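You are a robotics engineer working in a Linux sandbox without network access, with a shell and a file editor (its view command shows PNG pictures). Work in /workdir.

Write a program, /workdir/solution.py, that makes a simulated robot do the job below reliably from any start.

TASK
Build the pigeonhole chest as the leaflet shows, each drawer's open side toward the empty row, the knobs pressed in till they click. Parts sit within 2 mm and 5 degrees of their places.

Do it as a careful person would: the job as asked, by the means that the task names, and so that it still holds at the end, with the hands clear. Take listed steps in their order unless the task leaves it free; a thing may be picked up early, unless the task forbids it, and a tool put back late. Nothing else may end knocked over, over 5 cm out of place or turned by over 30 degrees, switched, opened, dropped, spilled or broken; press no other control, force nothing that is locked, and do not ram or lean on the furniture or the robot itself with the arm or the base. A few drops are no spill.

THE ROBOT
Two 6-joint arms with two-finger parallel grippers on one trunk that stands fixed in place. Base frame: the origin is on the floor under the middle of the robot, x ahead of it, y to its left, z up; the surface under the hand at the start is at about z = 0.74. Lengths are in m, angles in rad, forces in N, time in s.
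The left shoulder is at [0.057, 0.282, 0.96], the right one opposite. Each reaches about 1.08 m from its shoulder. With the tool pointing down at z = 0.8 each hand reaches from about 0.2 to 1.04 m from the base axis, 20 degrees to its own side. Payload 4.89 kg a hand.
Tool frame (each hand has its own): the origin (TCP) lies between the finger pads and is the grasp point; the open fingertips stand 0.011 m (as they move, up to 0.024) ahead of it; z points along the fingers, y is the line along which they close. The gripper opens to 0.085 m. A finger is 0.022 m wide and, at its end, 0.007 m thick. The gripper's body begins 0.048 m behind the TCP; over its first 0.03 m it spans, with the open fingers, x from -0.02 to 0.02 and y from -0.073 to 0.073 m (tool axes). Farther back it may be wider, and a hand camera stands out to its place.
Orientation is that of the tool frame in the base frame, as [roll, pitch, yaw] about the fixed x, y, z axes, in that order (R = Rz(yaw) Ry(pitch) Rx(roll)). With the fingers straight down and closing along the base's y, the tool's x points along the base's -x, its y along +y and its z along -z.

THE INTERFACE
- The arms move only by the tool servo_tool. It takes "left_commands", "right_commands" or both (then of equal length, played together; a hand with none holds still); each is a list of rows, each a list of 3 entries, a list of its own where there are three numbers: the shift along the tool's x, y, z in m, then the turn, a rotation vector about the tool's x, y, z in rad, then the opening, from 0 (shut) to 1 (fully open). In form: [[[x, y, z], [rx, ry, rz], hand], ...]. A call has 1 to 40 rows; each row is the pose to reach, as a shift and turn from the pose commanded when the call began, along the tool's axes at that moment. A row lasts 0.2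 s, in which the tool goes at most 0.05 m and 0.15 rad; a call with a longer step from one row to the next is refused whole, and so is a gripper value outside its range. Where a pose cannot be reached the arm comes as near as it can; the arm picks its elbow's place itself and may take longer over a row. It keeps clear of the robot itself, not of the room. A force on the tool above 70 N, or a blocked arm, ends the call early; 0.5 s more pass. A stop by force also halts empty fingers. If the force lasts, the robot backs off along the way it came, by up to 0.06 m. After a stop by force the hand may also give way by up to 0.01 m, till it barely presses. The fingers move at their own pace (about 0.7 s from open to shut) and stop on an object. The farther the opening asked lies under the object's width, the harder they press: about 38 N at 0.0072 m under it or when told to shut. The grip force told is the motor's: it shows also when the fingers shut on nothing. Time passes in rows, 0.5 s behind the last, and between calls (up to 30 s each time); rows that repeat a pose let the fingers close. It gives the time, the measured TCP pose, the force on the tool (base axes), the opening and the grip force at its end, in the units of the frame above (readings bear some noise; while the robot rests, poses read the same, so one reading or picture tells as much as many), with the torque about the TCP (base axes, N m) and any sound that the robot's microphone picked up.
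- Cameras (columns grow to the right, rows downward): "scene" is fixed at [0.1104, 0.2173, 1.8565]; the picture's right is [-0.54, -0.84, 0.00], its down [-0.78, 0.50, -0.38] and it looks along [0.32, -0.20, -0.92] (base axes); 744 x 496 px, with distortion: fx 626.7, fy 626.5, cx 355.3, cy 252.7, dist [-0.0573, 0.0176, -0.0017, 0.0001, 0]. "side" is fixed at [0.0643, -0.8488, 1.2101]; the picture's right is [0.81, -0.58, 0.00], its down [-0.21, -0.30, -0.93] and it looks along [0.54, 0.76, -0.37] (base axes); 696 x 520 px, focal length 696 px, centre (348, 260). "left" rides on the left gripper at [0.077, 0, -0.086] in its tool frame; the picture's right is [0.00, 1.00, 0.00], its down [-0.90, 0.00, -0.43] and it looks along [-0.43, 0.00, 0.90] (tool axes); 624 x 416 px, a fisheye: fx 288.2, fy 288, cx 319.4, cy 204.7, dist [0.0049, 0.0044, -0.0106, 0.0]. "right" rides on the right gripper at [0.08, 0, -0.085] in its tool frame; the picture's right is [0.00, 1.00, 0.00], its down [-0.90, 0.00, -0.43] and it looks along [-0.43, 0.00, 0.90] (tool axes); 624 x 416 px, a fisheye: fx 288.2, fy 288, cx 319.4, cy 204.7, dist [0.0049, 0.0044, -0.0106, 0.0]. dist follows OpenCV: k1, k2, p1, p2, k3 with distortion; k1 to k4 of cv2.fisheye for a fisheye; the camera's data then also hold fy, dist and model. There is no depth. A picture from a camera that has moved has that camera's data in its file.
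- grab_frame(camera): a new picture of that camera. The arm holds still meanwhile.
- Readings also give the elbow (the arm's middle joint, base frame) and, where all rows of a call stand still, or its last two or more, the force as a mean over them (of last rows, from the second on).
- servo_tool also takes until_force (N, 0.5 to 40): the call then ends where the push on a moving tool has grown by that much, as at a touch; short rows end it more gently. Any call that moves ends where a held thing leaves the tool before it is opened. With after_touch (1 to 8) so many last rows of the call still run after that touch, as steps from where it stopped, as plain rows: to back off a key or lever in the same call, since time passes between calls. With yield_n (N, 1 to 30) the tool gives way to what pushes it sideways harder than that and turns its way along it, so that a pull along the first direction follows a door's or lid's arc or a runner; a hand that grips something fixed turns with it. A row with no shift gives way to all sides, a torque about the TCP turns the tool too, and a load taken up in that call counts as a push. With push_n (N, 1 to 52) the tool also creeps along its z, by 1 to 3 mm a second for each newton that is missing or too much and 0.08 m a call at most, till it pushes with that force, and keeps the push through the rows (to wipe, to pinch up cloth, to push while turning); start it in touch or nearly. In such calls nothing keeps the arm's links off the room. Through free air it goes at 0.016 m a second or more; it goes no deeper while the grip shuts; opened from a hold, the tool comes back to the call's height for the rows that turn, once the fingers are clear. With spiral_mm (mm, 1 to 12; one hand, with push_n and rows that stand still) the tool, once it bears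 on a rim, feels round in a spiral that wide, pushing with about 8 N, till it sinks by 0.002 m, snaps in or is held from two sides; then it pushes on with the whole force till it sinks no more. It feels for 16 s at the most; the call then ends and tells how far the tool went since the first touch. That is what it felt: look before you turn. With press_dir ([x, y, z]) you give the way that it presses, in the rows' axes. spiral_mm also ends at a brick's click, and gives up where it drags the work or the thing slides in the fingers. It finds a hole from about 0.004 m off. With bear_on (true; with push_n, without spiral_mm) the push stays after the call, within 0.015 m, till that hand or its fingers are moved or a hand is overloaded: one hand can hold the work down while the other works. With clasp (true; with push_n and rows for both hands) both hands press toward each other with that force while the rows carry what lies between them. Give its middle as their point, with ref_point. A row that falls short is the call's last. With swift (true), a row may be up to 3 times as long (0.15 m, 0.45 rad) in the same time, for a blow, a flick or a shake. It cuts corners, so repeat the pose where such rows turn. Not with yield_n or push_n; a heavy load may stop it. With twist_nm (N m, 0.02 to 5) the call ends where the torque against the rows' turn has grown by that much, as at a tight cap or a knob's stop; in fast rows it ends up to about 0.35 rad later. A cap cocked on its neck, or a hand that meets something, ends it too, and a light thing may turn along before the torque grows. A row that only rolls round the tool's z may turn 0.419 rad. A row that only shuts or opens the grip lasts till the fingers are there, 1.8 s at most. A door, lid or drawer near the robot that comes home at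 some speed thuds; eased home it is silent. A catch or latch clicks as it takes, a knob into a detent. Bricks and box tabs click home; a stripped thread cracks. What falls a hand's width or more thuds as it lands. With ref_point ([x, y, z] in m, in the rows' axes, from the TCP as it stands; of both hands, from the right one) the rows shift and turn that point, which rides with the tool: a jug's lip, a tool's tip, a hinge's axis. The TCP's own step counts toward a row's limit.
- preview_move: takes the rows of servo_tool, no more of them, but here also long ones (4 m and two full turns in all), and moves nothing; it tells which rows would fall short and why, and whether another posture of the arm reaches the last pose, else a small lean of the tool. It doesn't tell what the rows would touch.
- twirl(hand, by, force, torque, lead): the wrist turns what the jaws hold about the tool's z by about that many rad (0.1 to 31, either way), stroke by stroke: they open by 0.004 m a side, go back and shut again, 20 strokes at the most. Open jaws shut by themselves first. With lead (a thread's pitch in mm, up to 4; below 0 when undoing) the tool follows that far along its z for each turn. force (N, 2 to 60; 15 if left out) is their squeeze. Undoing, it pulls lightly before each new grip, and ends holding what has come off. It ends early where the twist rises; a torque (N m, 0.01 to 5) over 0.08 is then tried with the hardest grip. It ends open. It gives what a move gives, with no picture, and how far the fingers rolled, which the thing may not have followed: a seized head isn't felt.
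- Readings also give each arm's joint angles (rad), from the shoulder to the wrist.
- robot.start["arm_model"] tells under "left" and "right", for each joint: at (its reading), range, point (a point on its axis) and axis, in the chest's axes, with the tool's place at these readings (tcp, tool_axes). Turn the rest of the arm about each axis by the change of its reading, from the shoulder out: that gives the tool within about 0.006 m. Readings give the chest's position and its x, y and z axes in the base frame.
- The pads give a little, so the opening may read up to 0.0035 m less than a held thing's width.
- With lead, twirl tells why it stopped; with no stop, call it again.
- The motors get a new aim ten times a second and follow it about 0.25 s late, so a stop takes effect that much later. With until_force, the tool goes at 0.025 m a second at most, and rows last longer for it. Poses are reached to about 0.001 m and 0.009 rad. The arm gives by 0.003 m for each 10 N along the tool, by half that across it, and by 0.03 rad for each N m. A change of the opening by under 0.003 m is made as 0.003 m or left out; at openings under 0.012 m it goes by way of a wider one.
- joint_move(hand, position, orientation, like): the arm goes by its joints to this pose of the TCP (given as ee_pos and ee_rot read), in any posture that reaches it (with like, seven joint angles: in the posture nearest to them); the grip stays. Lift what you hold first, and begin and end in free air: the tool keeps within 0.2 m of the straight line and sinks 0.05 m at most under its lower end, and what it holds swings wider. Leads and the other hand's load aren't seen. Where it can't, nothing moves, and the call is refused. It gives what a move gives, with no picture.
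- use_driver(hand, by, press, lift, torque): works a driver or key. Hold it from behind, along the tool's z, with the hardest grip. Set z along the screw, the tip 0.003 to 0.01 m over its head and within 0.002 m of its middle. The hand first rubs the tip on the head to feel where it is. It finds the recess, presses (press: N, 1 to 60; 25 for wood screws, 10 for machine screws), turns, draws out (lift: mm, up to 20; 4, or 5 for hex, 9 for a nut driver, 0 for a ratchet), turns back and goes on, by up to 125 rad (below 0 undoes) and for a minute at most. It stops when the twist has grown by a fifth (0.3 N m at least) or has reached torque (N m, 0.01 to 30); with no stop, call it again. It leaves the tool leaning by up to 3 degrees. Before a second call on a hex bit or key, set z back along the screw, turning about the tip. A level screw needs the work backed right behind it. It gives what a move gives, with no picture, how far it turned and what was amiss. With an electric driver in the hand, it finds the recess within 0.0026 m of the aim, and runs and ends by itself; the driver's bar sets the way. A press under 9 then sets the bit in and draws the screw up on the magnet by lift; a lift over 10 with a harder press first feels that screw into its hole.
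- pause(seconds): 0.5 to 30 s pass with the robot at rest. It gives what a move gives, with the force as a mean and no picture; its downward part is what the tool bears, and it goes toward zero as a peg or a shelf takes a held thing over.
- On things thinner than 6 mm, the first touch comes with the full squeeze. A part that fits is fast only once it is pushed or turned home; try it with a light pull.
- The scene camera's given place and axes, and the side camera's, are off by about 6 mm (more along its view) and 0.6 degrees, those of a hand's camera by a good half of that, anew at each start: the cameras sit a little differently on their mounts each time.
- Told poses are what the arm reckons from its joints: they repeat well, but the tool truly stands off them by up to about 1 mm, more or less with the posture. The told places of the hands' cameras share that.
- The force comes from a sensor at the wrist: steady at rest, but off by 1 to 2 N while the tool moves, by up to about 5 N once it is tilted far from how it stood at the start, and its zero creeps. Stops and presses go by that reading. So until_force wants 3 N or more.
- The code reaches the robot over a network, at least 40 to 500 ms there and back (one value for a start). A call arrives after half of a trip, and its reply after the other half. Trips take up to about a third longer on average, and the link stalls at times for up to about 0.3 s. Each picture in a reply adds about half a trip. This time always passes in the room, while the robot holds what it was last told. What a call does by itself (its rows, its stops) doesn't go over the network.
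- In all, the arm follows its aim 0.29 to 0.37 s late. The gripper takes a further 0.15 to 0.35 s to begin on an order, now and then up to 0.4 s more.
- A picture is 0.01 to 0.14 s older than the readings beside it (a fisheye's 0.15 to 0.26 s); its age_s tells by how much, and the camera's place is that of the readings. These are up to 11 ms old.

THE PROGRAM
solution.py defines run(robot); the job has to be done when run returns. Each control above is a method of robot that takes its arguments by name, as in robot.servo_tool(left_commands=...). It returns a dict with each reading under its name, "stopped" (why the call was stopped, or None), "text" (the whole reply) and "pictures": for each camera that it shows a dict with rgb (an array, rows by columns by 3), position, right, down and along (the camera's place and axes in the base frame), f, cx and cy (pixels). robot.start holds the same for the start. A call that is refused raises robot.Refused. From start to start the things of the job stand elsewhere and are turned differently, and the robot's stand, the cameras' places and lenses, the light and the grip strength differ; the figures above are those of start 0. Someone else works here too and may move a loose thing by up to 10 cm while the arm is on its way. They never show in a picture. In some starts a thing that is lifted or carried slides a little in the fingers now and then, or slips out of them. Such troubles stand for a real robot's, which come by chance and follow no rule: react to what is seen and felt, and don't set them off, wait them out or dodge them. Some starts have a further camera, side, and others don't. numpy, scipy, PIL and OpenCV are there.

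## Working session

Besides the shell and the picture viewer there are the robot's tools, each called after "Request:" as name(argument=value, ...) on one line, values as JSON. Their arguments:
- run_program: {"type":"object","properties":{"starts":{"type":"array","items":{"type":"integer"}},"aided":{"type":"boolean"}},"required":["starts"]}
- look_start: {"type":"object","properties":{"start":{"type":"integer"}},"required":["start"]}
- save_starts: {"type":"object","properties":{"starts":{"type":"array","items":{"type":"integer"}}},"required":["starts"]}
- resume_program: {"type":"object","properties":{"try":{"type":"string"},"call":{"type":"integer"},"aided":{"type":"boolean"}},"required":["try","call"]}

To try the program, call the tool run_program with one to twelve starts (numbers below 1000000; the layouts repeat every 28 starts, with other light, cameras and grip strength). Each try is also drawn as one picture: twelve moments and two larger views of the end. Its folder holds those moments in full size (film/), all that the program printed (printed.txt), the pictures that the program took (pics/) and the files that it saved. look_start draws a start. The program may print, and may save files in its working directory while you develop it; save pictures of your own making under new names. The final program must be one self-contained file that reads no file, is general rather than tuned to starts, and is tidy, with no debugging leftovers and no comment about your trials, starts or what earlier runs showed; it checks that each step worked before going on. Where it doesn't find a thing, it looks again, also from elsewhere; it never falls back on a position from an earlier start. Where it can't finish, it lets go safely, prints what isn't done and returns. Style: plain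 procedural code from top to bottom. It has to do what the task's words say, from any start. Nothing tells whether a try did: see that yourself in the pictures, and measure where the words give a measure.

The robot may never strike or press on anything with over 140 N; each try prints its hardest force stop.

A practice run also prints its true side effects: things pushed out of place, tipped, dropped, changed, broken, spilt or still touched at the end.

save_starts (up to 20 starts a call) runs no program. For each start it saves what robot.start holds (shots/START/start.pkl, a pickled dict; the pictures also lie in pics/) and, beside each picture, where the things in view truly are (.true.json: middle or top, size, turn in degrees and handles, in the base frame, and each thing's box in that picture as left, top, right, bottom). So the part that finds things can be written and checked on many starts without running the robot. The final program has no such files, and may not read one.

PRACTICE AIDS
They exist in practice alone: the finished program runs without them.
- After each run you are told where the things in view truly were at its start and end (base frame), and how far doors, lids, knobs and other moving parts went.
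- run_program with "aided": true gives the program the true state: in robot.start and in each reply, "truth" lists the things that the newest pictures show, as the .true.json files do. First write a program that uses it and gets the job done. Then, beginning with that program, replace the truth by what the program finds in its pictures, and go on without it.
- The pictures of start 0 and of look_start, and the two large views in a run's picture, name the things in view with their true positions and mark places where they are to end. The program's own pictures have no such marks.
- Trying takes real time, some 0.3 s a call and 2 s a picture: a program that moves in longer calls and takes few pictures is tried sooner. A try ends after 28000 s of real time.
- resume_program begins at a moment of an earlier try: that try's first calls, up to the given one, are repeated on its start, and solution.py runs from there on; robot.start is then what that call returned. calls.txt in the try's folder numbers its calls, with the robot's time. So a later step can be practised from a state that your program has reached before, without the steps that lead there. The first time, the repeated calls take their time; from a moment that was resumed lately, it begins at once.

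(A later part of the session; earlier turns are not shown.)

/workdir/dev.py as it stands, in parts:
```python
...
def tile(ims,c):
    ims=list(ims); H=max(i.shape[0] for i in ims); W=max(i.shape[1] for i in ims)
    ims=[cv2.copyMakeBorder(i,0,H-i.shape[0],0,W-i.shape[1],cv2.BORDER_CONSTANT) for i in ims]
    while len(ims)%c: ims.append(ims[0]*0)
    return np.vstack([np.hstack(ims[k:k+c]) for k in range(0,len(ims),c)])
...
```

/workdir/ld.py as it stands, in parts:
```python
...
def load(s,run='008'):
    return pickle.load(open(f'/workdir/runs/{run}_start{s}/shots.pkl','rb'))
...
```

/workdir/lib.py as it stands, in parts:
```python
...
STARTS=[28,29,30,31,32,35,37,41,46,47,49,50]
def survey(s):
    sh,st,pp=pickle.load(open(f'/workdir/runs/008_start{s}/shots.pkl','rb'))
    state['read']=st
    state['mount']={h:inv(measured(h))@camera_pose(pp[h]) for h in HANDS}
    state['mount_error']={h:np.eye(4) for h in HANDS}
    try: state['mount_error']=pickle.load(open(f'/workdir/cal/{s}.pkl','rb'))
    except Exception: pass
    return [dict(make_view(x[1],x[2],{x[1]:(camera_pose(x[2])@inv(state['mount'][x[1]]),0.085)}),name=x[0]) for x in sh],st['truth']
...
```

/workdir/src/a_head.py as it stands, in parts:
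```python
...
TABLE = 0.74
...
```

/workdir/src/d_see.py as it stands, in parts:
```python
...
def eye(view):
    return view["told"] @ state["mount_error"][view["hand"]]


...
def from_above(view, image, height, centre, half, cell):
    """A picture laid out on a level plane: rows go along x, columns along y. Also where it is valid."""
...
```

View /workdir/v/a.png

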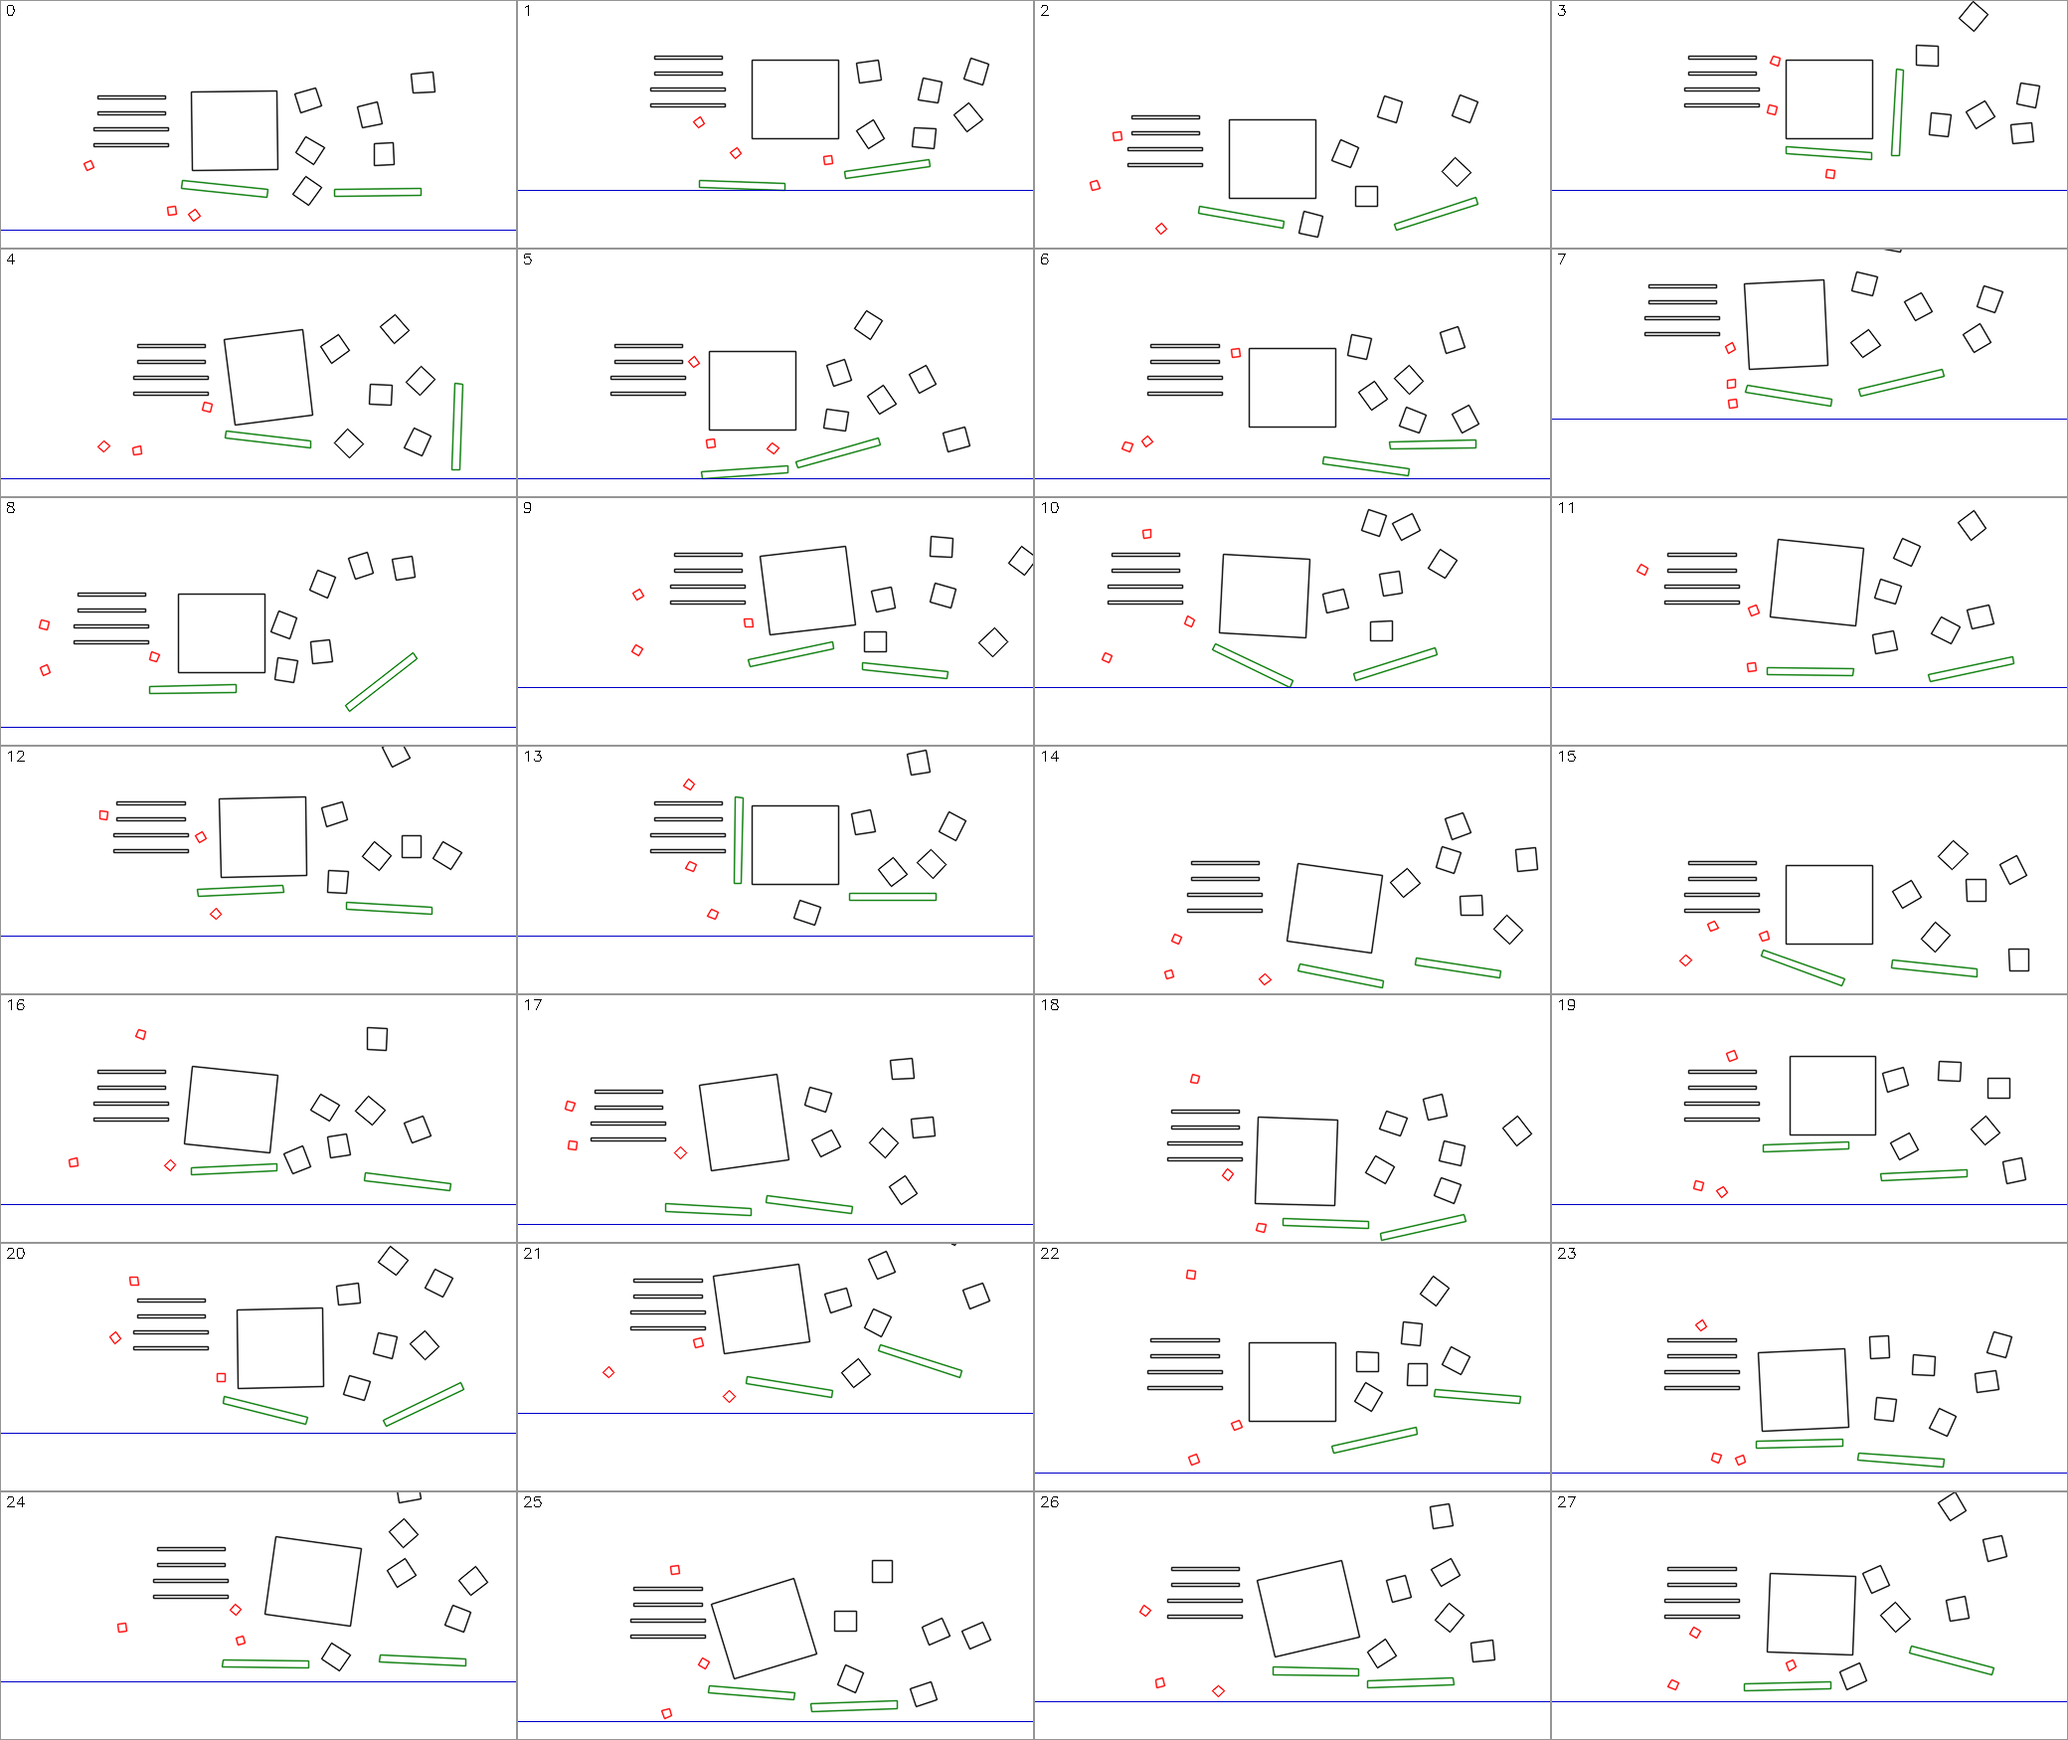

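```bash
cd /workdir && grep -l "open" t*.py; cat t8.py | head -50; python - <<'E'
import pickle
s=pickle.load(open('/workdir/shots/0/start.pkl','rb'))
m=s['arm_model']['left']
print(str(m)[:1500])
E
```

```text
t2.py
t6.py
t7.py
t8.py
t9.py
from lib import *
D=pickle.load(open('cal/others2.pkl','rb')); ims=[]
for s in STARTS:
    views,truth=survey(s); others=D[s]+[thing(k,T) for k in ('shelf','upright') for T in true(truth,k)]; t=time.time()
    if s==49: others.pop(1)
    V=[v for v in views if v['name']!='first'][:10]
    R=search(V,'knob',others,count=40,half=0.26)
    print(s,' '.join('%d/%d/%d'%(r['quality']*100,r['red']*100,r['n']) for r in R[:10]),'%.0fs'%(time.time()-t))
    row=[]
    for r in R[:9]:
        v=min(V,key=lambda v:np.linalg.norm(eye(v)[:3,3]-r['pose'][:3,3])+(len(outline(v,[r],others))<40))
        P=shown(v,[r],others); im=draw(v,[(P[::2],(0,0,255))],4); u=(pixels(v,carry(inv(eye(v)),r['pose'][:3,3]))*4).astype(int)
        im=cv2.copyMakeBorder(im,80,80,80,80,0); row.append(im[u[1]+15:u[1]+145,u[0]:u[0]+160])
    row+=[row[0]*0]*(9-len(row)); ims+=row
cv2.imwrite('v/a.png',tile(ims,9))
{'at': [0.02339, 0.08919, 0.0, 1.58441, 1.6736, 1.57045, 0.02426], 'range': [[-2.96706, 2.96706], [-1.65806, 1.95477], [0.0, 0.0], [0.03491, 2.86234], [-1.15192, 4.76475], [-2.96706, 2.96706], [-3.05433, 3.05433]], 'point': [[0.06, 0.42, 0.0], [0.0568, 0.282, 0.0], [0.0568, 0.282, 0.0], [0.0977, 0.4121, 0.4233], [0.4875, 0.403, 0.3831], [0.4846, 0.276, 0.3831], [0.5845, 0.2736, 0.2831]], 'axis': [[0.0, 0.0, -1.0], [0.0235, 0.9997, 0.0], [0.0, 0.0, 0.0], [0.0235, 0.9997, 0.0], [-0.0235, -0.9997, 0.0], [0.9997, -0.0235, 0.0], [0.0, 0.0004, 1.0]], 'slides': [False, False, False, False, False, False, False], 'tcp': [0.5845, 0.2735, 0.141], 'tool_axes': [[-1.0, -0.0009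, 0.0], [-0.0009, 1.0, -0.0004], [0.0, -0.0004, -1.0]]}
```

```bash
cd /workdir && cat > t12.py <<'E'
from lib import *
ims=[]
for s in STARTS:
    views,truth=survey(s)
    acc=None
    for v in views:
        red,seen,pts=from_above(v,v['red']-v['table_red'],TABLE,np.array([0.6,0,0]),0.75,0.005)
        near=np.linalg.norm(pts[...,:2]-eye(v)[:2,3],axis=2)<0.35
        r=np.where((seen>0)&near,np.abs(red),9)
        acc=r if acc is None else np.minimum(acc,r)
    im=np.dstack([(acc<0.09)*255,(acc<0.06)*255,(acc<0.035)*255]).astype(np.uint8); im[acc>8]=60
    ims.append(cv2.resize(im[60:250][::-1,::-1],None,fx=1.5,fy=1.5,interpolation=0))
cv2.imwrite('v/a.png',tile(ims,3))
E
python t12.py
```

```text
(no output)
```

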